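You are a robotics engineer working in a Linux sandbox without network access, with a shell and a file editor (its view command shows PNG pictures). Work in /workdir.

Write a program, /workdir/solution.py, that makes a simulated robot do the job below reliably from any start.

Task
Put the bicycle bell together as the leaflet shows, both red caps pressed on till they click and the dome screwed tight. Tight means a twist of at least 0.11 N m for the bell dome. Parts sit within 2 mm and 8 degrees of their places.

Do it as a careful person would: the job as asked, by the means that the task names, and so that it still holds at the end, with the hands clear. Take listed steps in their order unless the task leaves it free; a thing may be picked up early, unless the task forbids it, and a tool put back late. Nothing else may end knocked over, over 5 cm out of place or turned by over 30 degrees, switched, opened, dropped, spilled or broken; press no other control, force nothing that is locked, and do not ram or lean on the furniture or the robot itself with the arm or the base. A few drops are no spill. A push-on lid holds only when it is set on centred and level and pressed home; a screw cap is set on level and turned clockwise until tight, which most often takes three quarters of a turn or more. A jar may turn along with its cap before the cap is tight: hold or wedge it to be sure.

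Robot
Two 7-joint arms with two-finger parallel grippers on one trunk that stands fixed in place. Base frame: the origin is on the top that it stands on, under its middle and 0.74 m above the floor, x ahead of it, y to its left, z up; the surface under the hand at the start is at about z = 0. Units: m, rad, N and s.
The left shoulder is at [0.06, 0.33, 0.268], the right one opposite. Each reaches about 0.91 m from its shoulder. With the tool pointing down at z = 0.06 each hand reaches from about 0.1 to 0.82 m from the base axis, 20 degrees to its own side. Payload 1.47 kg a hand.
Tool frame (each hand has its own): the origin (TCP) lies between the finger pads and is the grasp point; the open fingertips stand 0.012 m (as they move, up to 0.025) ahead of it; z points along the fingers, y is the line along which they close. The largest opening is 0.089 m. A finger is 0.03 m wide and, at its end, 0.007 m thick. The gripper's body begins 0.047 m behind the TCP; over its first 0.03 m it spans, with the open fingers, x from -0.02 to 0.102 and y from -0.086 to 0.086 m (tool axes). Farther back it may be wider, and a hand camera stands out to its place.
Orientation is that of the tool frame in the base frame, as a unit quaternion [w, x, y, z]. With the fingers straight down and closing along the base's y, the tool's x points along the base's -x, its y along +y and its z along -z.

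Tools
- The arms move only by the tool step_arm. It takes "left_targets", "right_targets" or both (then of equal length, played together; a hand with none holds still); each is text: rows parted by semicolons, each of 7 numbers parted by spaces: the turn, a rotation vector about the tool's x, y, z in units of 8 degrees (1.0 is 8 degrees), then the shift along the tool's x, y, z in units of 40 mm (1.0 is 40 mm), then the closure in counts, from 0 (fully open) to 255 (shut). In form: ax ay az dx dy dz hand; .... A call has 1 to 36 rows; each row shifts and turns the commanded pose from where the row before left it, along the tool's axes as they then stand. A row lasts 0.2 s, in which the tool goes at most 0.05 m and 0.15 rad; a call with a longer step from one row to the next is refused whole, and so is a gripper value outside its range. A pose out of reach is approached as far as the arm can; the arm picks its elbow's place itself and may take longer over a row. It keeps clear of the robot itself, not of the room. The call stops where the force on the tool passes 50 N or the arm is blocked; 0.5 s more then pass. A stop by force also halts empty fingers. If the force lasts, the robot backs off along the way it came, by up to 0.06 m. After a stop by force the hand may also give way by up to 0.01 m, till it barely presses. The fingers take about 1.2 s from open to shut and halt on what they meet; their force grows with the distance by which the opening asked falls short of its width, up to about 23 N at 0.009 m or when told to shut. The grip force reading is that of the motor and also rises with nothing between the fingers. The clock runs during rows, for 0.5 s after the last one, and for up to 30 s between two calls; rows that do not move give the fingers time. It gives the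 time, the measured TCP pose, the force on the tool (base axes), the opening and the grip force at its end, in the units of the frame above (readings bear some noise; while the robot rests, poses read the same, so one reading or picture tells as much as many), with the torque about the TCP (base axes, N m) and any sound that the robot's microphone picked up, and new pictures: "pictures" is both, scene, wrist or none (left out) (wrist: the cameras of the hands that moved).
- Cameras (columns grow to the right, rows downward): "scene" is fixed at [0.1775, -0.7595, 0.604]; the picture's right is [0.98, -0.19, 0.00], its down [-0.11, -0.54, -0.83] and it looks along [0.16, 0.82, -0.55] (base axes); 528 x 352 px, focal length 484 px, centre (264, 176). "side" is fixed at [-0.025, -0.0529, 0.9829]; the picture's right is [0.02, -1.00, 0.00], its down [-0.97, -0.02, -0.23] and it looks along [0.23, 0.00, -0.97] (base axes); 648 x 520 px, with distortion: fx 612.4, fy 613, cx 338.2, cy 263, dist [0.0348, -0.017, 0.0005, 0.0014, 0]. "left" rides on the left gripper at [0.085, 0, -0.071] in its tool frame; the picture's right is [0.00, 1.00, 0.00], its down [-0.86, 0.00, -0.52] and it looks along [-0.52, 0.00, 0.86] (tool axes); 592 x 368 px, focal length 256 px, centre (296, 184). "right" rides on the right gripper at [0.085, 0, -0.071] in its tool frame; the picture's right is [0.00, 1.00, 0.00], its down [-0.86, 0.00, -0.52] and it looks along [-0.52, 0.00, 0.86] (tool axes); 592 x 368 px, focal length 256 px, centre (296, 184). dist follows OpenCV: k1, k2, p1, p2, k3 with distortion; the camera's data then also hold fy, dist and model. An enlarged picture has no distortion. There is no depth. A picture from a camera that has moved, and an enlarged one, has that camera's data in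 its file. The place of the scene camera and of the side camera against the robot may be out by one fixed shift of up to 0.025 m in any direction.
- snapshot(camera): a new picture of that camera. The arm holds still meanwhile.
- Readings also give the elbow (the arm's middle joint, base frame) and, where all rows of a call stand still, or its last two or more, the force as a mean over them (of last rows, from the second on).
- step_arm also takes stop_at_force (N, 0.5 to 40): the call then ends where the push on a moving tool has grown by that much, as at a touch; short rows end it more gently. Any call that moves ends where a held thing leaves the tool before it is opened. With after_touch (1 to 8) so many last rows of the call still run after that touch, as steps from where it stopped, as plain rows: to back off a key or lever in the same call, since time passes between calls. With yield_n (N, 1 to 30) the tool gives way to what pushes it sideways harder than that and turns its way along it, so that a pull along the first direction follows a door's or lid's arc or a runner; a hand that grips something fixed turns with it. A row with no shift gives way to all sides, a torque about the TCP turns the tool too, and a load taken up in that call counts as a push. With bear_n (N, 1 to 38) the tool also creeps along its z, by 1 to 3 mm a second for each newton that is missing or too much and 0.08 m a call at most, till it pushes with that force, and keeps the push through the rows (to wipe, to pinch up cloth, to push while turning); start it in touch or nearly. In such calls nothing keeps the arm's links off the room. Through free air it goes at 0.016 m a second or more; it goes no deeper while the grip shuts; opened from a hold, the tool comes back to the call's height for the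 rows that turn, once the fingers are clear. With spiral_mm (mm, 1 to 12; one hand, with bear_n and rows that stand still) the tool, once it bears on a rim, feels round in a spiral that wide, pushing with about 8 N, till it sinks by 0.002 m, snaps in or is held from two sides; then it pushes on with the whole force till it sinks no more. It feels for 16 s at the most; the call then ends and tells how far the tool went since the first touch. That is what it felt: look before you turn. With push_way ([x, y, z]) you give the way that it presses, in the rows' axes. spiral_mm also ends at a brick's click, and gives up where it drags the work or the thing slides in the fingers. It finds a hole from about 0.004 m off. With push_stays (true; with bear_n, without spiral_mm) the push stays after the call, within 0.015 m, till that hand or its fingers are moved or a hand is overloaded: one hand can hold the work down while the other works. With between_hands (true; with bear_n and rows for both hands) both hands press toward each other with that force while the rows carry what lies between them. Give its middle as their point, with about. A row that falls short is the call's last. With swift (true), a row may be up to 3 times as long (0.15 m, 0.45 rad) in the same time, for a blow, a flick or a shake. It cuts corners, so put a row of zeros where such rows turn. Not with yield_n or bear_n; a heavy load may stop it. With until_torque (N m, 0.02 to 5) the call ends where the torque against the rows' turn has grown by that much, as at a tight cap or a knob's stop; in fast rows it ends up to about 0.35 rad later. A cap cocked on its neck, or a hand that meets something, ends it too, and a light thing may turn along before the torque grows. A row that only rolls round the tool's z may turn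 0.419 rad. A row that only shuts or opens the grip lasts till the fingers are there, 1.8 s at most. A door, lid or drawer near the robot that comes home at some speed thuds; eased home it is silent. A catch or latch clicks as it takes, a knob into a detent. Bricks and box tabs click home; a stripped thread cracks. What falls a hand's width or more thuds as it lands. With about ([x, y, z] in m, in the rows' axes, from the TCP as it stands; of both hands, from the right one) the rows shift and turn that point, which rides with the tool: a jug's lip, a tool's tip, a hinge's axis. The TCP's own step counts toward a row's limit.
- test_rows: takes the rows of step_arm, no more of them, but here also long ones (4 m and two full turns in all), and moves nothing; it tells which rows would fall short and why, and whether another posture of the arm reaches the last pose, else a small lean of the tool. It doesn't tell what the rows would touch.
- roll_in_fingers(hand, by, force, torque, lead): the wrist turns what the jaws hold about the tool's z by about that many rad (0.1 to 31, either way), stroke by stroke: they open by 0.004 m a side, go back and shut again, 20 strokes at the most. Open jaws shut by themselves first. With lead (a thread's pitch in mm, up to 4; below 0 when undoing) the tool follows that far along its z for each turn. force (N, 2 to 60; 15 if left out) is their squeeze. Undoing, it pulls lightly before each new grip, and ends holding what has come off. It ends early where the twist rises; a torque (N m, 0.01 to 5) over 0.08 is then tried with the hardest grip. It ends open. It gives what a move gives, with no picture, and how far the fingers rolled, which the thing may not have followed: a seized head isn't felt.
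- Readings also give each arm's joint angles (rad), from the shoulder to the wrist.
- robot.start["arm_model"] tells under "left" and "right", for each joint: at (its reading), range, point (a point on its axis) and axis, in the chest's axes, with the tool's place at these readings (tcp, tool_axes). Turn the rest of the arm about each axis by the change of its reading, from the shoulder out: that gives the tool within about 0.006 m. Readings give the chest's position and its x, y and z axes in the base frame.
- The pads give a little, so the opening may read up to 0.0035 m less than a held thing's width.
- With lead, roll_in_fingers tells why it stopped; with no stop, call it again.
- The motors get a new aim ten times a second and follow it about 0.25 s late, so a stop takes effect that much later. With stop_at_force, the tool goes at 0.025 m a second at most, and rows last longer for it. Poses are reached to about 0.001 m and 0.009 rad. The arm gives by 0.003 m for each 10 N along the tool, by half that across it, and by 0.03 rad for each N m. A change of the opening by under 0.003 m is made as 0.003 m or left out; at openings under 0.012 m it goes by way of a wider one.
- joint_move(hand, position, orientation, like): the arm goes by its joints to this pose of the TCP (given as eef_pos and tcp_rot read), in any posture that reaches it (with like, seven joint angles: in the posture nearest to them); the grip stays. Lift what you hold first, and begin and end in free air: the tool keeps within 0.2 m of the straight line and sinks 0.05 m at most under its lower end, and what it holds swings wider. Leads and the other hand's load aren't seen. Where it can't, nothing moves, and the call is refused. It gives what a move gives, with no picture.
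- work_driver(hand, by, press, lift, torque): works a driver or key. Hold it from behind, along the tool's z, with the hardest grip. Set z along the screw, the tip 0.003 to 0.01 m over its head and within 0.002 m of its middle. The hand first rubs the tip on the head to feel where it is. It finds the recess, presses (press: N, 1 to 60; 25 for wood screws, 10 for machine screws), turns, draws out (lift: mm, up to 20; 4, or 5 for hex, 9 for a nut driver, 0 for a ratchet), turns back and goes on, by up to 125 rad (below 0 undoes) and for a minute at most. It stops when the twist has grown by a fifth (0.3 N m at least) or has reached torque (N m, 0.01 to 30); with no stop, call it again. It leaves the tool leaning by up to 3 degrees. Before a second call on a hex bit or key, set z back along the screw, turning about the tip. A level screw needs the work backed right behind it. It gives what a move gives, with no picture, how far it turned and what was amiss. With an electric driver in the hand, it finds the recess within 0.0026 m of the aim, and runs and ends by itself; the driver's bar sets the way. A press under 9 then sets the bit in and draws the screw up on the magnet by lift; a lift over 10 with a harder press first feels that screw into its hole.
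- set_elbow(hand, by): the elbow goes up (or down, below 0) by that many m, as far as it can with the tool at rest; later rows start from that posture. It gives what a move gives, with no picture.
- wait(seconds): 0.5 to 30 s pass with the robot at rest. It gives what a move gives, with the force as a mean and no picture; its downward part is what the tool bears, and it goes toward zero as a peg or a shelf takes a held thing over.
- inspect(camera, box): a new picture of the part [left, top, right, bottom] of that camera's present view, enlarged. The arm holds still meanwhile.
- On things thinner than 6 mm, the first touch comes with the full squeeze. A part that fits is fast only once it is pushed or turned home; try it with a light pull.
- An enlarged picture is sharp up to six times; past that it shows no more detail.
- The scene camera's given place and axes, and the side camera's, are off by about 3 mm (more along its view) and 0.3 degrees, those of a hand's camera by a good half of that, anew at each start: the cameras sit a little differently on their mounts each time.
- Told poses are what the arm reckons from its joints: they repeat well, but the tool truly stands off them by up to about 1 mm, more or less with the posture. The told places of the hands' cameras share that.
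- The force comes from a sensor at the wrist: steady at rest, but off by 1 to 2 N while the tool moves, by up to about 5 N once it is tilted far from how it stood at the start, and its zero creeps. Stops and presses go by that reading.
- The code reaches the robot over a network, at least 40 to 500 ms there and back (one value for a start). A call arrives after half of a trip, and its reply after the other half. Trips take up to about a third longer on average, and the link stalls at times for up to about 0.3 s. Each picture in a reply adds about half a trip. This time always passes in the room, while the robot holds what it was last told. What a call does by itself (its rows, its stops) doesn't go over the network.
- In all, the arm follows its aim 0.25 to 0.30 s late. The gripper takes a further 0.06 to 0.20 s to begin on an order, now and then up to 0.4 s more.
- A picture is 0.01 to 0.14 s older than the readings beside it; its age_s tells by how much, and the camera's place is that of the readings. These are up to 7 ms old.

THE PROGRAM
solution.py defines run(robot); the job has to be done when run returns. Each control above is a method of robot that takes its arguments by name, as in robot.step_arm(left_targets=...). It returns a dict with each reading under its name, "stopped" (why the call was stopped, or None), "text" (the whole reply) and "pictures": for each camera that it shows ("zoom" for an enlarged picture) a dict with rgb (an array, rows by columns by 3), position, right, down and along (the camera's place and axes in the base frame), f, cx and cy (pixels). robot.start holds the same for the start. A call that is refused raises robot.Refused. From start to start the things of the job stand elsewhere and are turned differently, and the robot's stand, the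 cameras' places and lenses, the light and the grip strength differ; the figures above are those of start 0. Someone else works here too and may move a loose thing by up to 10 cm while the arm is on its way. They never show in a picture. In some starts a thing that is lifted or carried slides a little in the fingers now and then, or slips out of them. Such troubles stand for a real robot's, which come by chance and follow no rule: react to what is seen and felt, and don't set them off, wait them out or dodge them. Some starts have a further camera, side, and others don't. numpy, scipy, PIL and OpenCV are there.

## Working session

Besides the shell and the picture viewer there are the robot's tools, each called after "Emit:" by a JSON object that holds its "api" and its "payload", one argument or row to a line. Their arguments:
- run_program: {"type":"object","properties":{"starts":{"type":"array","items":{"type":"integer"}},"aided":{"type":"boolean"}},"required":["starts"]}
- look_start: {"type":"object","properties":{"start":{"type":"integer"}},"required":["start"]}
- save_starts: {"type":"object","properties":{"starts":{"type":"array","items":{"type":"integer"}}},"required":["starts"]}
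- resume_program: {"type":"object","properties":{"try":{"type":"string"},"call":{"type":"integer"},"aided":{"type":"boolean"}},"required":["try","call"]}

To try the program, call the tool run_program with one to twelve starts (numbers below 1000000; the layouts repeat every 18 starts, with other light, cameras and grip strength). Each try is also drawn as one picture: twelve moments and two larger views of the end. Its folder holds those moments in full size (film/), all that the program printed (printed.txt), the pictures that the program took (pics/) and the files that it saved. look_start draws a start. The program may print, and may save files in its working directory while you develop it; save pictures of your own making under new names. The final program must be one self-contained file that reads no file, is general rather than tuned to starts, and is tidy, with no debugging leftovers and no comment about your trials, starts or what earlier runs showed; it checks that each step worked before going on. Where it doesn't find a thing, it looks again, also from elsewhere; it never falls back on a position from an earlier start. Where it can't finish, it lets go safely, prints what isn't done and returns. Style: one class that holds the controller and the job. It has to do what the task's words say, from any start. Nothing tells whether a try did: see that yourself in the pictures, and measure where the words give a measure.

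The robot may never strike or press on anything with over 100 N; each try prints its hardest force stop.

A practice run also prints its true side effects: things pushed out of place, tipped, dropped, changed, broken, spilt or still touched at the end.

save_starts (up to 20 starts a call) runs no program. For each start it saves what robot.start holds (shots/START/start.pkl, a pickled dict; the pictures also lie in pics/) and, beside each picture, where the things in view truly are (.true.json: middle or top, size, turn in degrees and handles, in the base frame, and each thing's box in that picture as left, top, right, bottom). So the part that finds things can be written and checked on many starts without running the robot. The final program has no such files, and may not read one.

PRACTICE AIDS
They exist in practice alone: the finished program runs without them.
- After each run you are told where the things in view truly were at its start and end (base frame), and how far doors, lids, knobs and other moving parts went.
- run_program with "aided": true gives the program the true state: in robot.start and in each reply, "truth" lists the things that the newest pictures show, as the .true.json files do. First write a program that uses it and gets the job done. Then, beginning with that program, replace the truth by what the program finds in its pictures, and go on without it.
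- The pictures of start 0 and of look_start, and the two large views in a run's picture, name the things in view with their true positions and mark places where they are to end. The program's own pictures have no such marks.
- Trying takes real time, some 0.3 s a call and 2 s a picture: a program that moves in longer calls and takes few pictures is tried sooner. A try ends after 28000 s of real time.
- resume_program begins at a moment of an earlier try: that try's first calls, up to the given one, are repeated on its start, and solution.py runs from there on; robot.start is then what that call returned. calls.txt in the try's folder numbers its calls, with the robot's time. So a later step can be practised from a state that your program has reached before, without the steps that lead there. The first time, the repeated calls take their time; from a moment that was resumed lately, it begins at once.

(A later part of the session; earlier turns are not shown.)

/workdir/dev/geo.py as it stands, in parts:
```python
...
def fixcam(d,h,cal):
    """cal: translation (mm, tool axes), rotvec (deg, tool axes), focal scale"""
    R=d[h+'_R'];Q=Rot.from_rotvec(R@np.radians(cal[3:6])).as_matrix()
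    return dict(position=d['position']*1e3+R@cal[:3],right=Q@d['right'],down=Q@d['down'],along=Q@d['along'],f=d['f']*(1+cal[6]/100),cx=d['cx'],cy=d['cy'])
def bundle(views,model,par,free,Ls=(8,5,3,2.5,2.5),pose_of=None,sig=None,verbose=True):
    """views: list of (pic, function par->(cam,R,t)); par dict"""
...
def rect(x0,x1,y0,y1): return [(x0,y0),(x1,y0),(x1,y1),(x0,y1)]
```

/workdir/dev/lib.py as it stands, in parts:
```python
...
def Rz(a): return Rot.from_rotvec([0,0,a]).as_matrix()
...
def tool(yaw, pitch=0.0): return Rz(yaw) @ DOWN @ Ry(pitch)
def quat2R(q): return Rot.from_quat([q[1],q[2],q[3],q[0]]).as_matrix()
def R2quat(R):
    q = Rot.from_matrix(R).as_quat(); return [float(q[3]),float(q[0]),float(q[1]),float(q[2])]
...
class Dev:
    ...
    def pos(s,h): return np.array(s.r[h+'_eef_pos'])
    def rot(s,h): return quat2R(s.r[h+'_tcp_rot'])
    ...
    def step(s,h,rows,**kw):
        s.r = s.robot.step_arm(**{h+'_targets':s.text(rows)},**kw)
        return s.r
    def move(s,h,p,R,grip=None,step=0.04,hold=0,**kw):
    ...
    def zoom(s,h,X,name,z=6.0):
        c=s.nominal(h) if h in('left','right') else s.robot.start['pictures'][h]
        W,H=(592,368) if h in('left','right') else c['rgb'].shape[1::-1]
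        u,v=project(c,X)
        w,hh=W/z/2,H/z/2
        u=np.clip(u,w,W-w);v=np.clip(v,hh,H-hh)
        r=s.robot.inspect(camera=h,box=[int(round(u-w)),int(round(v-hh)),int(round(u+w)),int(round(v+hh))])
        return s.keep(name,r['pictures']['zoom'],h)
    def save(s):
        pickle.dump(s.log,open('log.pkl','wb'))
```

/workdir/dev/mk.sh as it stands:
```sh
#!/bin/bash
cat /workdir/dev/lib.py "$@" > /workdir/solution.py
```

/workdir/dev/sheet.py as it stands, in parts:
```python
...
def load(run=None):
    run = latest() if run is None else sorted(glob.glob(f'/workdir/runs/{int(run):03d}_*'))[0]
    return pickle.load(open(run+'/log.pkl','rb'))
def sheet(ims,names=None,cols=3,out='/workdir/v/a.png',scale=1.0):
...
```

View /workdir/v/a.png

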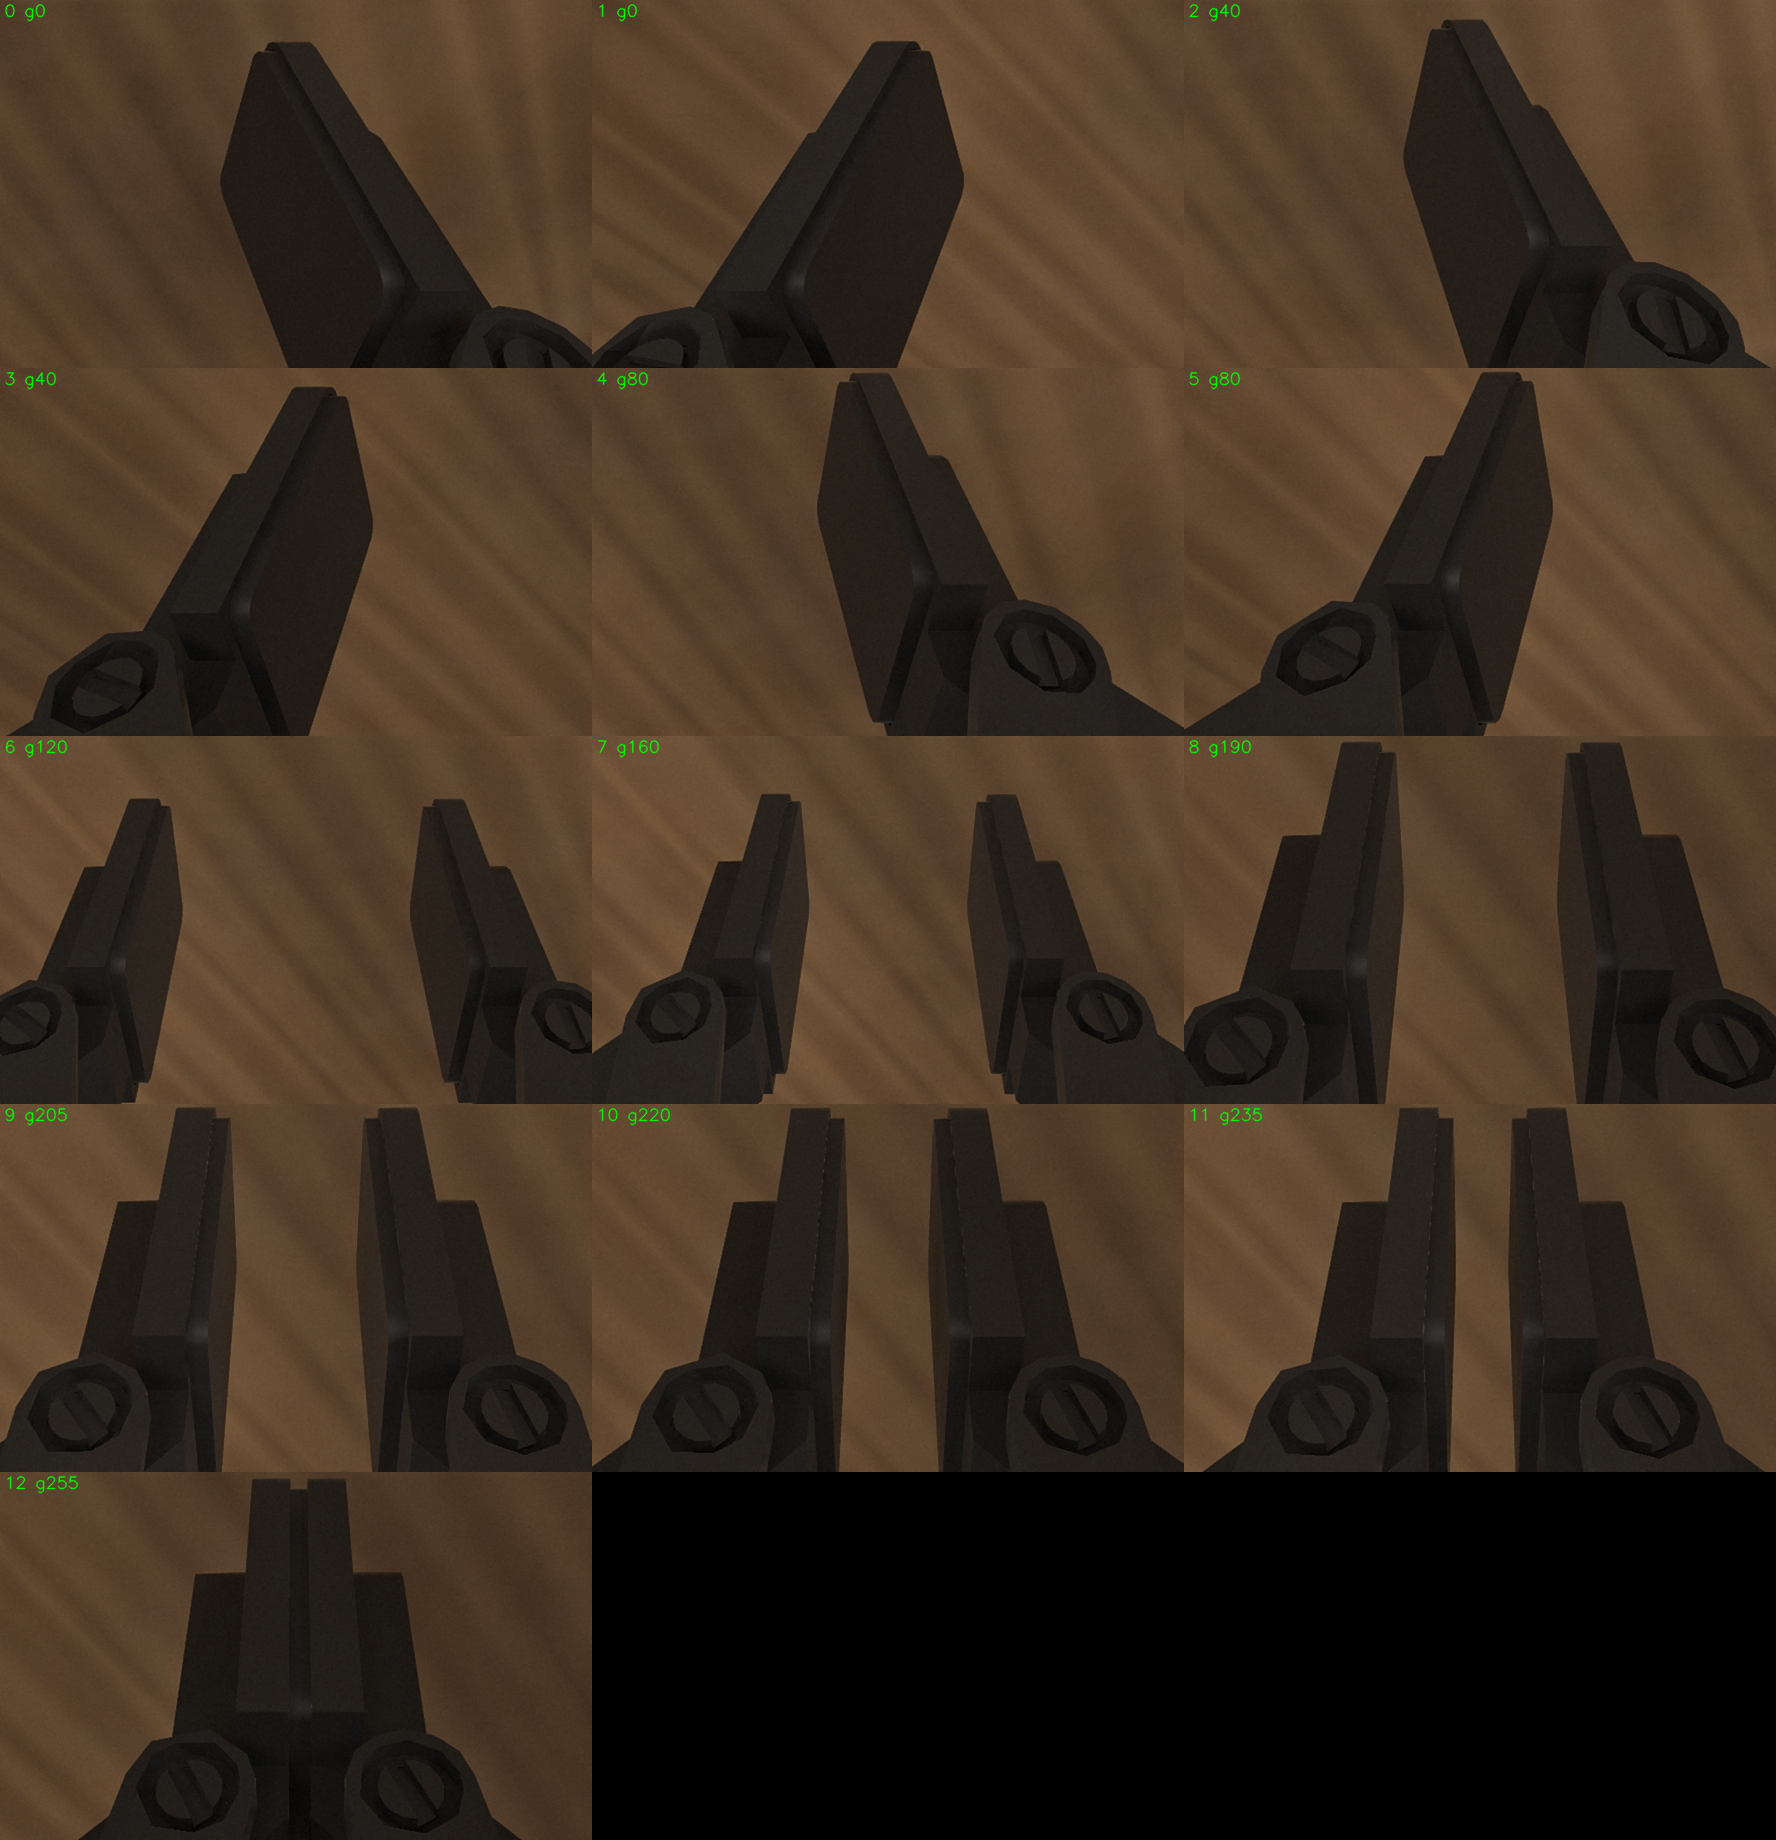

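```bash
cd /workdir/dev; cat > m_fing.py <<'EOF'
from geo import *;from sheet import *
L=load(7)
# model frame: X=tool z, Y=tool x, Z=tool y
M=np.array([[0,1,0],[0,0,1],[1,0,0]],float)
def rr(z0,z1,h,r):
    a=np.radians([0,45,90])
    return [(z0,-h)]+[(z1-r+r*np.sin(t),-h+r-r*np.cos(t)) for t in a]+[(z1-r+r*np.cos(t),h-r+r*np.sin(t)) for t in a]+[(z0,h)]
def mk(i):
    w0=L[i]['left_w']*1e3
    def model(p):
        w=w0+p[f'dw{i}']
        zt=-30+np.sqrt(55**2-(w/2-9)**2)
        pr=[]
        for s in(1,-1):
            def Z(a,b): return sorted([s*(w/2+a),s*(w/2+b)])
            pr.append(('block',rr(zt-p['pl'],zt,p['px'],p['pr']),*Z(p['tp'],p['t']),'tb'))
            pr.append(('block',rr(zt-p['ql'],zt-p['dq'],p['qx'],p['qr']),*Z(p['t0'],p['tp']),'b' if s>0 else 't'))
            pr.append(('block',rr(zt-50,zt-p['db'],p['bx'],p['bx']*.95),*Z(p['t'],p['tb']),''))
            pr.append(('block',rect(zt-70,zt-p['pl']-6,-16,16),*Z(2,30),''))
            for yy in (p['tp'],p['t']):
                pass
            pr.append(('line',[zt-p['pr']*.25,p['px']-p['pr']*.25,s*(w/2+p['tp']+.6)],[zt-p['pr']*.25,p['px']-p['pr']*.25,s*(w/2+p['t']-.6)]))
            pr.append(('line',[zt-p['pl'],p['px'],s*(w/2+p['tp']+.6)],[zt-p['pl'],p['px'],s*(w/2+p['t']-.6)]))
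        return pr
    return (L[i],lambda p:(fixcam(L[i],'left',np.array([p['c%d'%k] for k in range(7)])),Rt(L[i])@M,L[i]['left_p']*1e3),model)
def Rt(d):
    a=np.radians(31.1);C=np.array([[0,1,0],[-np.cos(a),0,-np.sin(a)],[-np.sin(a),0,np.cos(a)]]).T
    W=np.stack([d['right'],d['down'],d['along']],1)
    return d['left_R']
if __name__=='__main__':
    for d in L[:3]:
        R=d['left_R'];print(R.T@(d['position']-d['left_p'])*1e3,R.T@d['right'],R.T@d['down'],R.T@d['along'])
    par=dict(pl=35,px=16,pr=3,tp=1.5,t=7,t0=0,ql=34,dq=1,qx=15,qr=3,db=8,bx=7,tb=12.5,c0=.3,c1=.3,c2=-3,c3=0,c4=0,c5=0,c6=0)
    par.update({f'dw{i}':0 for i in range(13)})
    V=[mk(i) for i in range(13)]
    par,o=bundle(V,None,par,['c0','c1','c2','pl'],Ls=(14,10,7))
    print({k:round(float(v),2) for k,v in par.items()})
    par,o=bundle(V,None,par,[k for k in par if k not in('c6','db','bx','tb')],Ls=(7,5,3,2),sig={**{k:2 for k in par},**{f'dw{i}':.05 for i in range(13)}})
    print({k:round(float(v),2) for k,v in par.items()})
    sheet([o[i] for i in (0,1,6,8,10,12)])
EOF
python3 m_fing.py
cat > e4.py <<'EOF'
def run(robot):
    d=Dev(robot)
    D=np.radians
    d.move('right',[0.30,-0.45,0.35],tool(D(-60)))
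    d.move('left',[0.30,0.0,0.30],tool(D(90)))
    d.move('left',[0.235,-0.06,0.16],tool(D(90)))
    P=d.pos('left');R=d.rot('left')
    c=np.zeros(3)
    def go(mv,**kw):
        mv=np.array(mv,float).reshape(-1,3)
        d.step('left',[[0,0,0]+list(m/40)+[0] for m in mv],**kw);c[:]+=mv.sum(0)
        e=R.T@(d.pos('left')-P)*1e3
        print(c.round(2),e.round(2),(e-c).round(2),d.r['left_joint angles'])
    for ax in range(3):
        for k in range(12): go(np.eye(3)[ax]*.2)
        for k in range(12): go(-np.eye(3)[ax]*.2)
    print('updown')
    for k in range(10): go([[0,0,-5],[0.2,0,0],[0,0,5]])
    for k in range(10): go([[0,0,-5],[0,0.2,0],[0,0,5]])
    print('slow')
    for k in range(8): go([[0,0,.5]]*4)
    print('stopforce')
    for k in range(6): go([[0,0,-.5]]*4,stop_at_force=10)
    print('diag')
    for k in range(8): go([[3,3,-3],[0.2,0,0],[-1,-1,1],[-1,-1,1],[-1,-1,1]])
EOF
./mk.sh e4.py
```

```text
[ 84.6178768   -0.66279857 -70.1254991 ] [-6.34142311e-04  1.00003260e+00  6.65664431e-04] [-8.56289285e-01 -1.64468269e-04 -5.16484911e-01] [-0.51647726 -0.00089106  0.85633788]
[ 84.66826081  -0.57641968 -70.12512639] [-6.34168119e-04  1.00003305e+00  5.65665431e-04] [-8.56339669e-01 -2.50847156e-04 -5.16485284e-01] [-0.51647726 -0.00089106  0.85633788]
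[ 84.66823501  -0.57597314 -70.22512539] [-6.34168119e-04  1.00003305e+00  5.65665431e-04] [-8.56339669e-01 -2.50847156e-04 -5.16485284e-01] [-0.51647726 -0.00089106  0.85633788]
L 14 n 3000 mad 1.384
L 10 n 3407 mad 1.233
L 7 n 3235 mad 1.039
{'pl': 35.23, 'px': 16.0, 'pr': 3.0, 'tp': 1.5, 't': 7.0, 't0': 0.0, 'ql': 34.0, 'dq': 1.0, 'qx': 15.0, 'qr': 3.0, 'db': 8.0, 'bx': 7.0, 'tb': 12.5, 'c0': 0.4, 'c1': 0.65, 'c2': -2.08, 'c3': 0.0, 'c4': 0.0, 'c5': 0.0, 'c6': 0.0, 'dw0': 0.0, 'dw1': 0.0, 'dw2': 0.0, 'dw3': 0.0, 'dw4': 0.0, 'dw5': 0.0, 'dw6': 0.0, 'dw7': 0.0, 'dw8': 0.0, 'dw9': 0.0, 'dw10': 0.0, 'dw11': 0.0, 'dw12': 0.0}
L 7 n 3258 mad 0.4
L 5 n 3263 mad 0.324
L 3 n 3125 mad 0.277
L 2 n 3043 mad 0.26
{'pl': 36.73, 'px': 16.4, 'pr': 2.94, 'tp': 3.37, 't': 8.59, 't0': 1.37, 'ql': 39.32, 'dq': 0.83, 'qx': 15.13, 'qr': 2.62, 'db': 8.0, 'bx': 7.0, 'tb': 12.5, 'c0': 2.79, 'c1': 0.12, 'c2': -5.79, 'c3': -0.13, 'c4': 0.33, 'c5': -0.21, 'c6': 0.0, 'dw0': 0.09, 'dw1': 0.0, 'dw2': -0.11, 'dw3': -0.39, 'dw4': -0.67, 'dw5': -0.7, 'dw6': -1.09, 'dw7': -1.58, 'dw8': -1.84, 'dw9': -2.31, 'dw10': -2.41, 'dw11': -2.32, 'dw12': -4.5}
```

View /workdir/v/a.png

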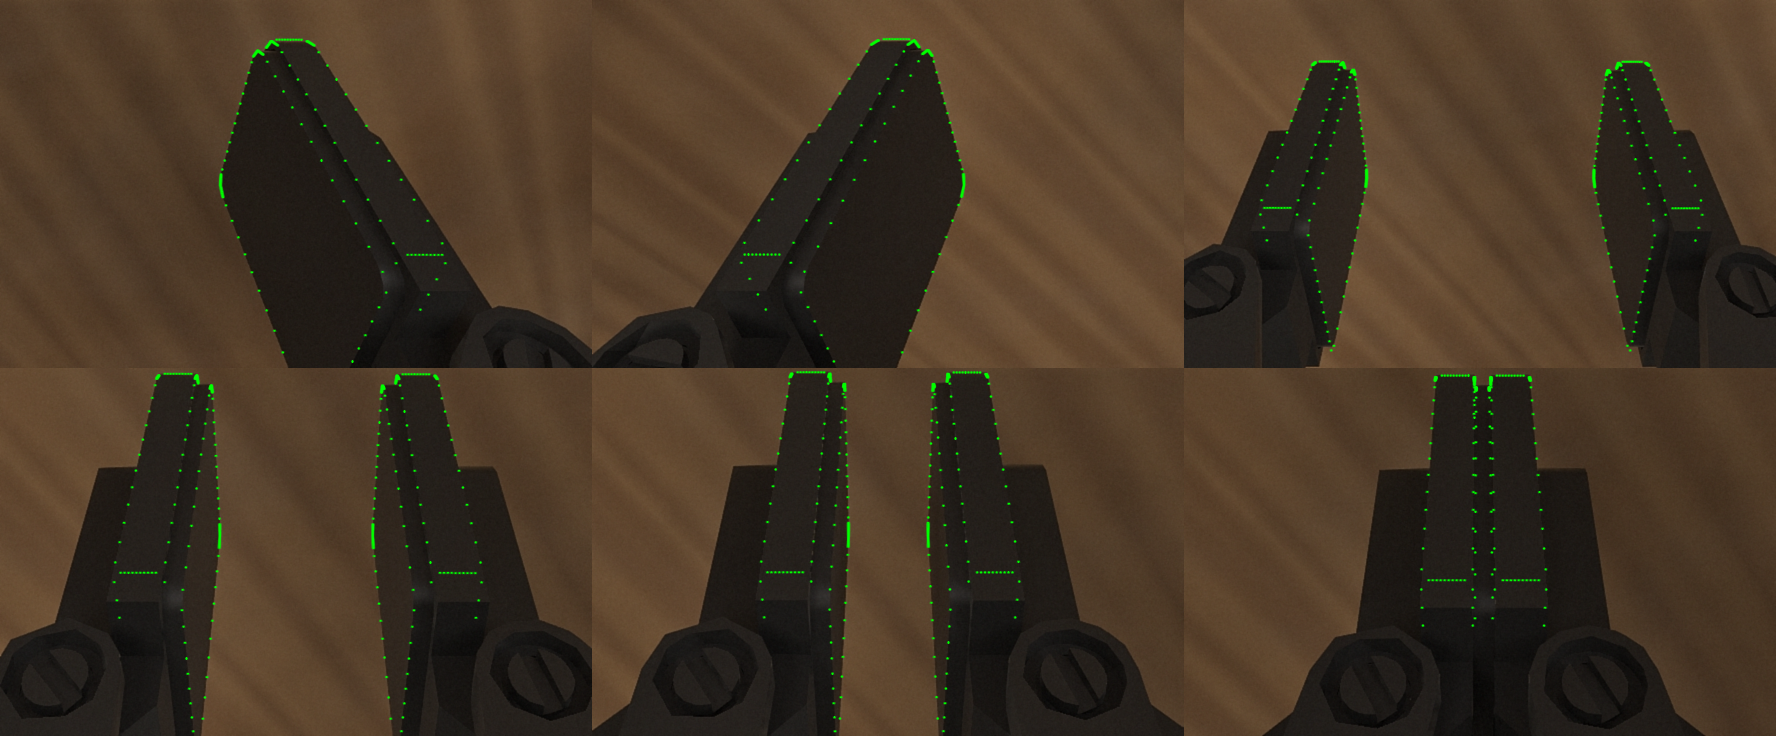

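Emit:
{"api": "run_program", "payload": {
  "starts": [0]
}}

```text
start 0: the program ran to its end; ended at 138 s after 117 calls; force stops 0; side effects: none; picture: runs/008_start0/film.png
truly, at the start (base frame, m): thumb lever middle [0.3, 0.122, 0.027], turned -97.0 degrees; white gear middle [0.239, 0.132, 0.025], turned -97.0 degrees; yellow striker rotor middle [0.192, 0.138, 0.029], turned -97.0 degrees; brass striker ring middle [0.2, -0.179, 0.024], turned -95.0 degrees; brass striker ring middle [0.195, -0.231, 0.024], turned -95.0 degrees; red peg cap middle [0.154, -0.175, 0.024], turned -95.0 degrees; red peg cap middle [0.149, -0.227, 0.024], turned -95.0 degrees; bell dome middle [0.102, -0.016, 0.015], turned 172.0 degrees; rusty sprocket middle [0.293, -0.372, 0.026], turned -90.0 degrees; bell leaflet middle [0.499, -0.132, 0.133], turned -88.0 degrees; black sprocket middle [0.217, -0.336, 0.026], turned -90.0 degrees; red knurled ring middle [0.293, -0.452, 0.026], turned -90.0 degrees; gold sprocket middle [0.217, -0.412, 0.026], turned -90.0 degrees; sprocket board middle [0.255, -0.412, 0.014], turned -90.0 degrees; dome board middle [0.214, -0.207, 0.013], turned -95.0 degrees; gear board middle [0.251, 0.13, 0.014], turned -97.0 degrees
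truly, at the end (base frame, m): thumb lever middle [0.3, 0.122, 0.027], turned -97.0 degrees; white gear middle [0.239, 0.132, 0.025], turned -97.0 degrees; yellow striker rotor middle [0.192, 0.138, 0.029], turned -97.0 degrees; brass striker ring middle [0.2, -0.179, 0.024], turned -95.0 degrees; brass striker ring middle [0.195, -0.231, 0.024], turned -95.0 degrees; red peg cap middle [0.154, -0.175, 0.024], turned -95.0 degrees; red peg cap middle [0.149, -0.227, 0.024], turned -95.0 degrees; bell dome middle [0.102, -0.016, 0.015], turned 172.0 degrees; dome board middle [0.214, -0.207, 0.013], turned -95.0 degrees; gear board middle [0.251, 0.13, 0.014], turned -97.0 degrees; bell leaflet middle [0.499, -0.132, 0.133], turned -88.0 degrees; black sprocket middle [0.217, -0.336, 0.026], turned -90.0 degrees; red knurled ring middle [0.293, -0.452, 0.026], turned -90.0 degrees; rusty sprocket middle [0.293, -0.372, 0.026], turned -90.0 degrees; new silver sprocket middle [0.217, -0.488, 0.026], turned -90.0 degrees; gold sprocket middle [0.217, -0.412, 0.026], turned -90.0 degrees
   0.09 -0.1 ] [0.703, -0.052, 0.449, 2.302, 0.028, 0.885, -0.44]
[2.  1.8 0. ] [2.1  1.59 0.3 ] [ 0.1  -0.21  0.3 ] [0.702, -0.051, 0.449, 2.3, 0.028, 0.885, -0.438]
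[2. 2. 0.] [2.2  1.29 0.4 ] [ 0.2  -0.71  0.4 ] [0.702, -0.051, 0.45, 2.302, 0.028, 0.883, -0.438]
slow
[2. 2. 2.] [1.7 1.6 2.5] [-0.3 -0.4  0.5] [0.702, -0.047, 0.45, 2.304, 0.026, 0.878, -0.436]
[2. 2. 4.] [1.7  1.71 4.9 ] [-0.3  -0.29  0.9 ] [0.702, -0.044, 0.45, 2.307, 0.024, 0.871, -0.436]
[2. 2. 6.] [2.11 1.91 5.69] [ 0.11 -0.09 -0.31] [0.702, -0.042, 0.45, 2.309, 0.023, 0.867, -0.435]
[2. 2. 8.] [1.81 1.82 8.19] [-0.19 -0.18  0.19] [0.702, -0.037, 0.45, 2.313, 0.021, 0.86, -0.433]
[ 2.  2. 10.] [ 1.71  2.13 10.59] [-0.29  0.13  0.59] [0.702, -0.033, 0.452, 2.316, 0.019, 0.853, -0.431]
[ 2.  2. 12.] [ 1.51  2.03 12.89] [-0.49  0.03  0.89] [0.702, -0.03, 0.452, 2.32, 0.016, 0.846, -0.429]
[ 2.  2. 14.] [ 1.51  2.14 14.79] [-0.49  0.14  0.79] [0.702, -0.026, 0.452, 2.323, 0.014, 0.841, -0.428]
[ 2.  2. 16.] [ 1.41  2.04 15.79] [-0.59  0.04 -0.21] [0.702, -0.024, 0.452, 2.323, 0.012, 0.838, -0.428]
stopforce
[ 2.  2. 14.] [ 1.71  2.04 14.89] [-0.29  0.04  0.89] [0.702, -0.026, 0.452, 2.323, 0.014, 0.841, -0.428]
[ 2.  2. 12.] [ 1.91  2.03 12.79] [-0.09  0.03  0.79] [0.702, -0.03, 0.452, 2.32, 0.016, 0.846, -0.429]
[ 2.  2. 10.] [ 1.51  1.93 10.89] [-0.49 -0.07  0.89] [0.702, -0.033, 0.452, 2.318, 0.017, 0.852, -0.431]
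[2. 2. 8.] [1.71 1.92 8.89] [-0.29 -0.08  0.89] [0.702, -0.037, 0.452, 2.314, 0.021, 0.859, -0.433]
[2. 2. 6.] [1.51 1.92 6.89] [-0.49 -0.08  0.89] [0.702, -0.04, 0.452, 2.313, 0.023, 0.864, -0.435]
[2. 2. 4.] [1.71 1.81 4.89] [-0.29 -0.19  0.89] [0.702, -0.044, 0.452, 2.309, 0.024, 0.871, -0.436]
diag
[2.2 2.  4. ] [2.1  1.51 4.6 ] [-0.1  -0.49  0.6 ] [0.7, -0.044, 0.452, 2.307, 0.023, 0.873, -0.435]
[2.4 2.  4. ] [2.41 1.8  4.09] [ 0.01 -0.2   0.09] [0.702, -0.044, 0.452, 2.306, 0.024, 0.873, -0.435]
[2.6 2.  4. ] [2.5  1.31 4.4 ] [-0.1  -0.69  0.4 ] [0.7, -0.042, 0.452, 2.306, 0.023, 0.873, -0.435]
[2.8 2.  4. ] [2.8 1.6 4.3] [ 0.  -0.4  0.3] [0.7, -0.042, 0.452, 2.306, 0.023, 0.873, -0.435]
[3. 2. 4.] [2.41 1.91 4.69] [-0.59 -0.09  0.69] [0.7, -0.042, 0.454, 2.306, 0.023, 0.871, -0.433]
[3.2 2.  4. ] [2.7 1.6 4.1] [-0.5 -0.4  0.1] [0.7, -0.042, 0.454, 2.304, 0.023, 0.873, -0.435]
[3.4 2.  4. ] [3.1 1.6 4. ] [-0.3 -0.4 -0. ] [0.7, -0.042, 0.454, 2.304, 0.023, 0.873, -0.433]
[3.6 2.  4. ] [3.41 1.9  4.09] [-0.19 -0.1   0.09] [0.7, -0.04, 0.454, 2.304, 0.023, 0.873, -0.433]
```

```bash
cd /workdir/dev; cat $(ls -d ../runs/* | tail -1)/printed.txt | sed 's/  */ /g' | head -82 | cut -d']' -f1,2,4
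```

```text
move right [ 0.3 -0.45 0.35] err mm [-0.4 -0.4 -0.1] F [-0.1, 0.0, 0.1
move left [0.3 0. 0.3] err mm [-0.6 -0.1 0. ] F [0.2, -0.2, 0.1
move left [ 0.235 -0.06 0.16 ] err mm [ 0.4 -1.1 0.1] F [0.5, -0.7, 0.2
[0.2 0. 0. ] [-0.4 -0.1 0.3] [0.707, -0.056, 0.438, 2.307, 0.03, 0.883, -0.447
[0.4 0. 0. ] [-0.4 -0.1 0.2] [0.707, -0.056, 0.438, 2.307, 0.03, 0.883, -0.447
[0.6 0. 0. ] [ 0.5 -0.5 0.3] [0.707, -0.052, 0.438, 2.302, 0.028, 0.885, -0.445
[0.8 0. 0. ] [-0. -0.2 0.3] [0.707, -0.054, 0.438, 2.306, 0.03, 0.885, -0.445
[1. 0. 0.] [-0. -0.2 0.3] [0.707, -0.054, 0.438, 2.306, 0.03, 0.885, -0.445
[1.2 0. 0. ] [1.2 0.1 0.3] [0.707, -0.051, 0.44, 2.302, 0.028, 0.885, -0.443
[1.4 0. 0. ] [1.1 0.1 0.4] [0.707, -0.052, 0.44, 2.302, 0.028, 0.885, -0.443
[1.6 0. 0. ] [1.1 0.1 0.4] [0.707, -0.052, 0.44, 2.302, 0.028, 0.885, -0.443
[1.8 0. 0. ] [1.1 0.1 0.4] [0.707, -0.052, 0.44, 2.302, 0.028, 0.885, -0.443
[2. 0. 0.] [1.1 0.1 0.4] [0.707, -0.052, 0.44, 2.302, 0.028, 0.885, -0.443
[2.2 0. 0. ] [ 2.2 -0.71 0.3 ] [0.707, -0.047, 0.44, 2.297, 0.024, 0.885, -0.442
[2.4 0. 0. ] [ 2.2 -0.71 0.3 ] [0.707, -0.047, 0.44, 2.297, 0.024, 0.885, -0.442
[2.2 0. 0. ] [ 2.2 -0.71 0.3 ] [0.707, -0.047, 0.44, 2.297, 0.024, 0.885, -0.442
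[2. 0. 0.] [ 2.2 -0.71 0.3 ] [0.707, -0.047, 0.44, 2.297, 0.024, 0.885, -0.442
[1.8 0. 0. ] [ 1.8 -0.4 0.3] [0.707, -0.049, 0.44, 2.299, 0.026, 0.885, -0.442
[1.6 0. 0. ] [ 1.8 -0.5 0.4] [0.707, -0.049, 0.44, 2.299, 0.026, 0.885, -0.442
[1.4 0. 0. ] [ 0.8 -0.6 0.4] [0.707, -0.051, 0.438, 2.302, 0.026, 0.883, -0.445
[1.2 0. 0. ] [ 0.9 -0.5 0.4] [0.707, -0.051, 0.44, 2.302, 0.026, 0.883, -0.445
[1. 0. 0.] [ 0.8 -0.5 0.4] [0.707, -0.051, 0.44, 2.302, 0.026, 0.883, -0.445
[0.8 0. 0. ] [ 0.8 -0.5 0.4] [0.707, -0.051, 0.44, 2.302, 0.026, 0.883, -0.445
[0.6 0. 0. ] [ 0.8 -0.5 0.4] [0.707, -0.051, 0.44, 2.302, 0.026, 0.885, -0.445
[0.4 0. 0. ] [-0.1 -0.9 0.5] [0.707, -0.054, 0.438, 2.306, 0.028, 0.883, -0.447
[0.2 0. 0. ] [-0. -0.8 0.4] [0.707, -0.054, 0.438, 2.306, 0.028, 0.883, -0.447
[0. 0. 0.] [-0. -0.8 0.4] [0.707, -0.054, 0.438, 2.306, 0.028, 0.883, -0.447
[0. 0.2 0. ] [-0.4 0.4 0.4] [0.707, -0.056, 0.44, 2.307, 0.03, 0.883, -0.445
[0. 0.4 0. ] [-0.4 0.3 0.3] [0.707, -0.056, 0.44, 2.307, 0.03, 0.883, -0.445
[0. 0.6 0. ] [-0.4 0.3 0.3] [0.707, -0.056, 0.44, 2.307, 0.03, 0.883, -0.445
[0. 0.8 0. ] [-0.4 0.3 0.4] [0.707, -0.056, 0.44, 2.307, 0.03, 0.883, -0.445
[0. 1. 0.] [-0.4 0.3 0.4] [0.707, -0.056, 0.44, 2.307, 0.03, 0.883, -0.445
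[0. 1.2 0. ] [-0.5 1.4 0.3] [0.709, -0.058, 0.44, 2.309, 0.031, 0.883, -0.445
[0. 1.4 0. ] [-0.5 1.3 0.3] [0.709, -0.058, 0.44, 2.309, 0.031, 0.883, -0.445
[0. 1.6 0. ] [-0.5 1.3 0.3] [0.709, -0.058, 0.44, 2.309, 0.031, 0.883, -0.445
[0. 1.8 0. ] [-0.5 1.3 0.3] [0.709, -0.058, 0.44, 2.309, 0.031, 0.883, -0.445
[0. 2. 0.] [-0.5 1.3 0.3] [0.709, -0.058, 0.44, 2.309, 0.031, 0.883, -0.445
[0. 2.2 0. ] [-0.59 2.4 0.49] [0.709, -0.059, 0.442, 2.311, 0.031, 0.883, -0.443
[0. 2.4 0. ] [-0.59 2.2 0.39] [0.709, -0.059, 0.442, 2.311, 0.031, 0.883, -0.443
[0. 2.2 0. ] [-0.59 2.2 0.39] [0.709, -0.059, 0.442, 2.311, 0.031, 0.883, -0.443
[0. 2. 0.] [-0.59 2.2 0.39] [0.709, -0.059, 0.442, 2.311, 0.031, 0.883, -0.443
[0. 1.8 0. ] [-0.5 1.1 0.7] [0.707, -0.058, 0.44, 2.309, 0.031, 0.883, -0.445
[0. 1.6 0. ] [-0.5 1.2 0.8] [0.709, -0.058, 0.44, 2.309, 0.031, 0.883, -0.445
[0. 1.4 0. ] [-0.5 1.2 0.8] [0.709, -0.058, 0.44, 2.309, 0.031, 0.883, -0.445
[0. 1.2 0. ] [-0.5 1.2 0.8] [0.709, -0.058, 0.44, 2.309, 0.031, 0.883, -0.445
[0. 1. 0.] [-0.5 1.2 0.8] [0.709, -0.058, 0.44, 2.309, 0.031, 0.883, -0.445
[0. 0.8 0. ] [-0.4 0. 0.6] [0.707, -0.056, 0.44, 2.307, 0.03, 0.883, -0.445
[0. 0.6 0. ] [-0.4 0.1 0.6] [0.707, -0.056, 0.44, 2.307, 0.03, 0.883, -0.445
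[0. 0.4 0. ] [-0.4 0.1 0.6] [0.707, -0.056, 0.44, 2.307, 0.03, 0.883, -0.445
[0. 0.2 0. ] [-0.4 0.1 0.6] [0.707, -0.056, 0.44, 2.307, 0.03, 0.883, -0.445
[0. 0. 0.] [-0.4 0.1 0.6] [0.707, -0.056, 0.44, 2.307, 0.03, 0.883, -0.445
[0. 0. 0.2] [-0.4 0.1 0.6] [0.707, -0.056, 0.44, 2.307, 0.03, 0.883, -0.445
[0. 0. 0.4] [-0.4 0.1 0.6] [0.707, -0.056, 0.44, 2.307, 0.03, 0.883, -0.445
[0. 0. 0.6] [-0.4 0.1 0.6] [0.707, -0.056, 0.44, 2.307, 0.03, 0.883, -0.445
[0. 0. 0.8] [-0.4 0.1 0.6] [0.707, -0.056, 0.44, 2.307, 0.03, 0.883, -0.445
[0. 0. 1.] [-0.3 0.31 2. ] [0.707, -0.054, 0.44, 2.309, 0.028, 0.88, -0.445
[0. 0. 1.2] [-0.3 0.31 1.9 ] [0.707, -0.054, 0.44, 2.309, 0.028, 0.88, -0.445
[0. 0. 1.4] [-0.3 0.31 1.9 ] [0.707, -0.054, 0.44, 2.309, 0.028, 0.88, -0.445
[0. 0. 1.6] [-0.3 0.31 1.9 ] [0.707, -0.054, 0.44, 2.309, 0.028, 0.88, -0.445
[0. 0. 1.8] [-0.3 0.31 2. ] [0.707, -0.054, 0.44, 2.309, 0.028, 0.88, -0.445
[0. 0. 2.] [-0.2 0.41 2.8 ] [0.707, -0.051, 0.44, 2.311, 0.028, 0.876, -0.443
[0. 0. 2.2] [-0.2 0.41 2.7 ] [0.707, -0.052, 0.44, 2.311, 0.028, 0.876, -0.443
[0. 0. 2.4] [-0.2 0.41 2.7 ] [0.707, -0.052, 0.44, 2.311, 0.028, 0.876, -0.443
[0. 0. 2.2] [-0.2 0.41 2.7 ] [0.707, -0.052, 0.44, 2.311, 0.028, 0.876, -0.443
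[0. 0. 2.] [-0.2 0.41 2.7 ] [0.707, -0.052, 0.44, 2.311, 0.028, 0.876, -0.443
[0. 0. 1.8] [-0.2 0.41 2.7 ] [0.707, -0.052, 0.44, 2.311, 0.028, 0.876, -0.443
[0. 0. 1.6] [-0.2 0.5 1.5] [0.707, -0.054, 0.44, 2.309, 0.028, 0.88, -0.445
[0. 0. 1.4] [-0.3 0.51 1.6 ] [0.707, -0.054, 0.44, 2.309, 0.028, 0.88, -0.445
[0. 0. 1.2] [-0.3 0.51 1.6 ] [0.707, -0.054, 0.44, 2.309, 0.028, 0.88, -0.445
[0. 0. 1.] [-0.3 0.51 1.6 ] [0.707, -0.054, 0.44, 2.309, 0.028, 0.88, -0.445
[0. 0. 0.8] [-0.3 0.51 1.6 ] [0.707, -0.054, 0.44, 2.309, 0.028, 0.88, -0.445
[0. 0. 0.6] [-0.2 -0.1 0.5] [0.707, -0.056, 0.44, 2.307, 0.03, 0.883, -0.445
[0. 0. 0.4] [-0.3 -0.1 0.7] [0.707, -0.054, 0.44, 2.307, 0.03, 0.883, -0.445
[0. 0. 0.2] [-0.3 -0.1 0.7] [0.707, -0.054, 0.44, 2.307, 0.03, 0.883, -0.445
[0. 0. 0.] [-0.3 -0.1 0.6] [0.707, -0.056, 0.44, 2.307, 0.03, 0.883, -0.445
updown
[0.2 0. 0. ] [-0. -0.4 0.2] [0.707, -0.054, 0.44, 2.306, 0.03, 0.883, -0.445
[0.4 0. 0. ] [-0.1 -0.2 0.3] [0.705, -0.054, 0.44, 2.306, 0.03, 0.883, -0.445
[0.6 0. 0. ] [-0. -0.2 0.3] [0.705, -0.054, 0.44, 2.306, 0.03, 0.883, -0.445
[0.8 0. 0. ] [ 0.4 -0.4 -0.3] [0.705, -0.054, 0.442, 2.304, 0.03, 0.885, -0.445
[1. 0. 0.] [ 0.7 -0.3 0.1] [0.705, -0.052, 0.442, 2.304, 0.028, 0.883, -0.445
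[1.2 0. 0. ] [ 1.1 0.1 -0. ] [0.705, -0.051, 0.442, 2.302, 0.028, 0.885, -0.443
```

```bash
cd /workdir/dev; cat > t.py <<'EOF'
import pickle,numpy as np,cv2
from lib import quat2R
from sheet import sheet
np.set_printoptions(precision=2,suppress=True,linewidth=200)
ims=[]
for i in list(range(12)):
    s=pickle.load(open(f'../shots/{i}/start.pkl','rb'))
    o=[]
    for h in('left','right'):
        p=s['pictures'][h];R=quat2R(s[h+'_tcp_rot'])
        o+=[R.T@(p['position']-s[h+'_eef_pos'])*1e3,R.T@p['along']*57.3-np.array([-.5165,0,.8563])*57.3,p['f']]
    print(i,*o)
    p=s['pictures']['left']['rgb']
    im=np.hstack([p[215:275,165:215],p[215:275,380:430]])
    im=cv2.resize(im,None,fx=4,fy=4,interpolation=cv2.INTER_NEAREST);im[40,:]=(255,0,0);im[:,80]=(255,0,0);im[:,320]=(255,0,0)
    ims.append(im)
sheet(ims,cols=4)
EOF
python3 t.py
```

```text
0 [ 84.46  -1.   -69.87] [ 0.08 -0.06  0.05] 256.3 [ 85.2   -0.81 -70.7 ] [ 0.   -0.02  0.  ] 256.3
1 [ 84.7  -1.  -70.2] [-0.01 -0.05 -0.01] 256.3 [ 85.14  -0.83 -70.63] [-0.03 -0.16 -0.02] 256.3
2 [ 84.4   -0.78 -69.8 ] [0.01 0.09 0.01] 256.3 [ 84.96  -0.89 -70.87] [0.05 0.01 0.03] 256.3
3 [ 84.66  -0.77 -70.07] [-0.14 -0.04 -0.08] 256.3 [ 85.64  -0.63 -70.63] [-0.11 -0.06 -0.07] 256.3
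4 [ 84.9   -0.49 -70.  ] [-0.07 -0.13 -0.04] 256.3 [ 84.9   -0.87 -70.8 ] [-0.05 -0.03 -0.03] 256.3
5 [ 84.6  -1.  -70. ] [-0.07  0.1  -0.05] 256.3 [ 85.16  -1.24 -70.87] [-0.06  0.11 -0.03] 256.3
6 [ 84.7  -0.8 -70.3] [-0.1   0.02 -0.06] 256.3 [ 85.14  -1.14 -70.93] [-0.11  0.06 -0.07] 256.3
7 [ 84.3   -0.93 -69.8 ] [-0.15 -0.05 -0.1 ] 256.3 [ 85.07  -0.91 -70.68] [-0.1   0.04 -0.06] 256.3
8 [ 84.3   -0.83 -70.1 ] [ 0.   -0.04  0.  ] 256.3 [ 85.2   -0.67 -70.9 ] [-0.03 -0.01 -0.02] 256.3
9 [ 84.86  -0.9  -70.07] [-0.01  0.03 -0.  ] 256.3 [ 85.    -0.87 -70.9 ] [-0.02  0.06 -0.01] 256.3
10 [ 84.7  -0.9 -70. ] [0.01 0.06 0.01] 256.3 [ 85.   -0.5 -70.7] [-0.01  0.03 -0.01] 256.3
11 [ 84.7   -0.93 -70.1 ] [ 0.   -0.14  0.  ] 256.3 [ 85.16  -0.6  -70.67] [ 0.05 -0.16  0.03] 256.3
```

View /workdir/v/a.png

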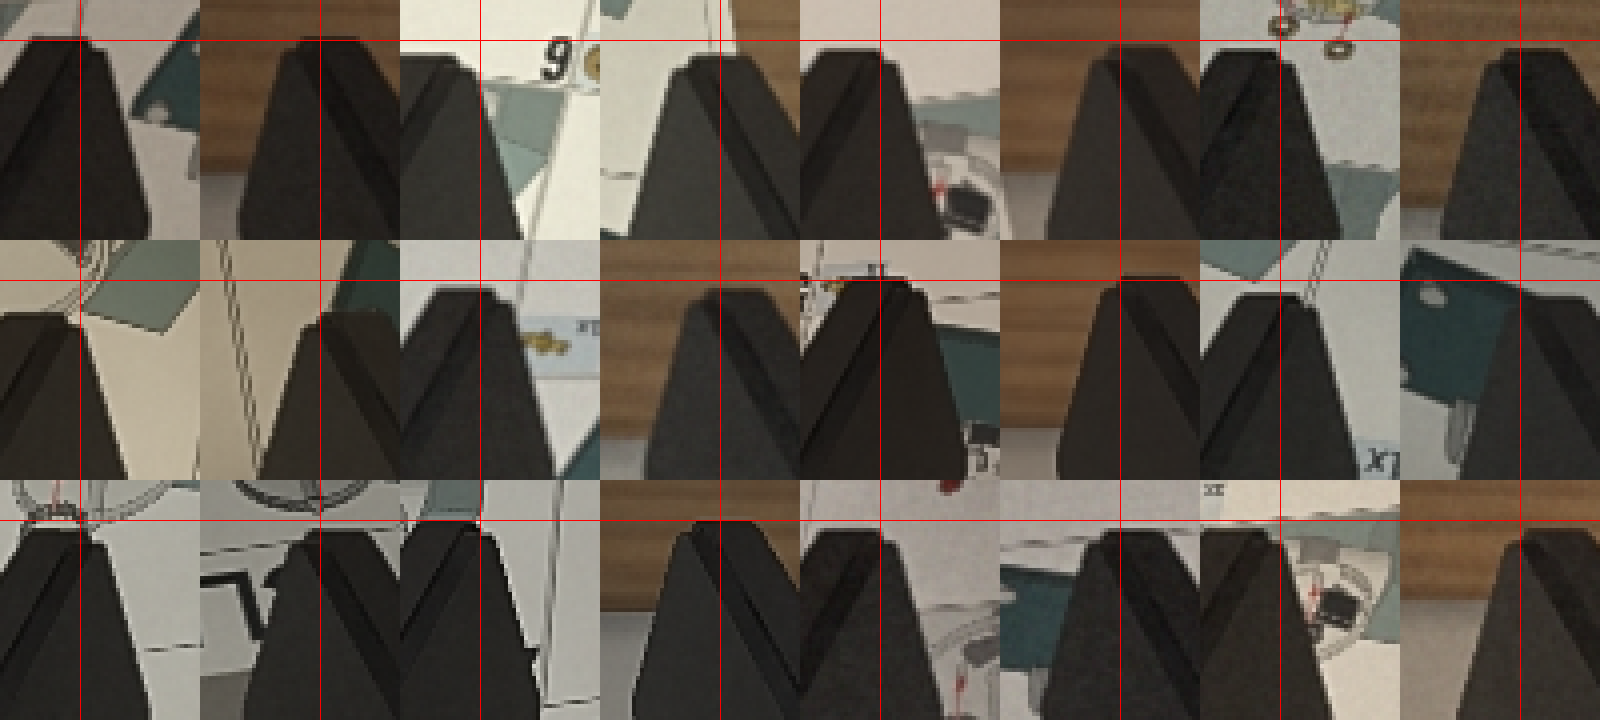

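```bash
cd /workdir/dev; cat > t.py <<'EOF'
from m_fing import *
par=dict(pl=39.5,px=16,pr=3,tp=2,t=7,t0=0,ql=38.2,dq=.8,qx=14.7,qr=2.6,db=8,bx=7,tb=12.5,c0=.5,c1=.2,c2=-2.9,c3=-.1,c4=0.2,c5=-.2,c6=0)
par.update({f'dw{i}':0 for i in range(13)})
V=[mk(i) for i in range(12)]
par,o=bundle(V,None,par,[k for k in par if k not in('c6','db','bx','tb') and k[:2]!='dw'],Ls=(7,5,3,2))
print({k:round(float(v),2) for k,v in par.items()})
sheet([o[i] for i in (0,6,10)])
EOF
python3 t.py
cat > e5.py <<'EOF'
def run(robot):
    d=Dev(robot)
    D=np.radians
    X=np.array([0.105,-0.103,0.015])
    d.zoom('side',X,'side',7)
    d.zoom('scene',X,'scene',6)
    d.move('right',[0.30,-0.45,0.35],tool(D(-60)))
    d.move('left',[0.25,0.0,0.33],tool(D(100)))
    d.move('left',[0.16,-0.1,0.2],tool(D(170)))
    for yaw,off,pitch,z in [(170,0,0,.07),(170,-.05,0,.07),(170,0.05,10,.1),(130,0,0,.07),(130,-.05,0,.07)]:
        p=np.array([X[0],X[1],z])+Rz(D(yaw))@[off,0,0]
        d.move('left',p,tool(D(yaw),D(pitch)))
        d.zoom('left',X,f'dome{yaw} {off}',3)
    d.move('left',[0.2,-0.05,0.2],tool(D(130)))
    def jm(p,yaw,q):
        r=robot.joint_move(hand='left',position=p,orientation=R2quat(tool(D(yaw))),like=q);d.r=r
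        print(r['text'])
    jm([0.23,0.11,0.16],90,[0.9,-0.3,0,2.7,0,0.7,-0.65])
    jm([0.2,-0.2,0.16],90,[1.3,0.3,0,2.0,0,0.8,-0.25])
    d.save()
EOF
./mk.sh e5.py
```

```text
L 7 n 3229 mad 0.499
L 5 n 3250 mad 0.469
L 3 n 3207 mad 0.441
L 2 n 3160 mad 0.419
{'pl': 38.38, 'px': 16.12, 'pr': 2.16, 'tp': 1.84, 't': 6.94, 't0': 0.04, 'ql': 37.0, 'dq': -0.31, 'qx': 14.66, 'qr': 2.39, 'db': 8.0, 'bx': 7.0, 'tb': 12.5, 'c0': 0.45, 'c1': 0.17, 'c2': -1.45, 'c3': -0.11, 'c4': 0.06, 'c5': -0.2, 'c6': 0.0, 'dw0': 0.0, 'dw1': 0.0, 'dw2': 0.0, 'dw3': 0.0, 'dw4': 0.0, 'dw5': 0.0, 'dw6': 0.0, 'dw7': 0.0, 'dw8': 0.0, 'dw9': 0.0, 'dw10': 0.0, 'dw11': 0.0, 'dw12': 0.0}
```

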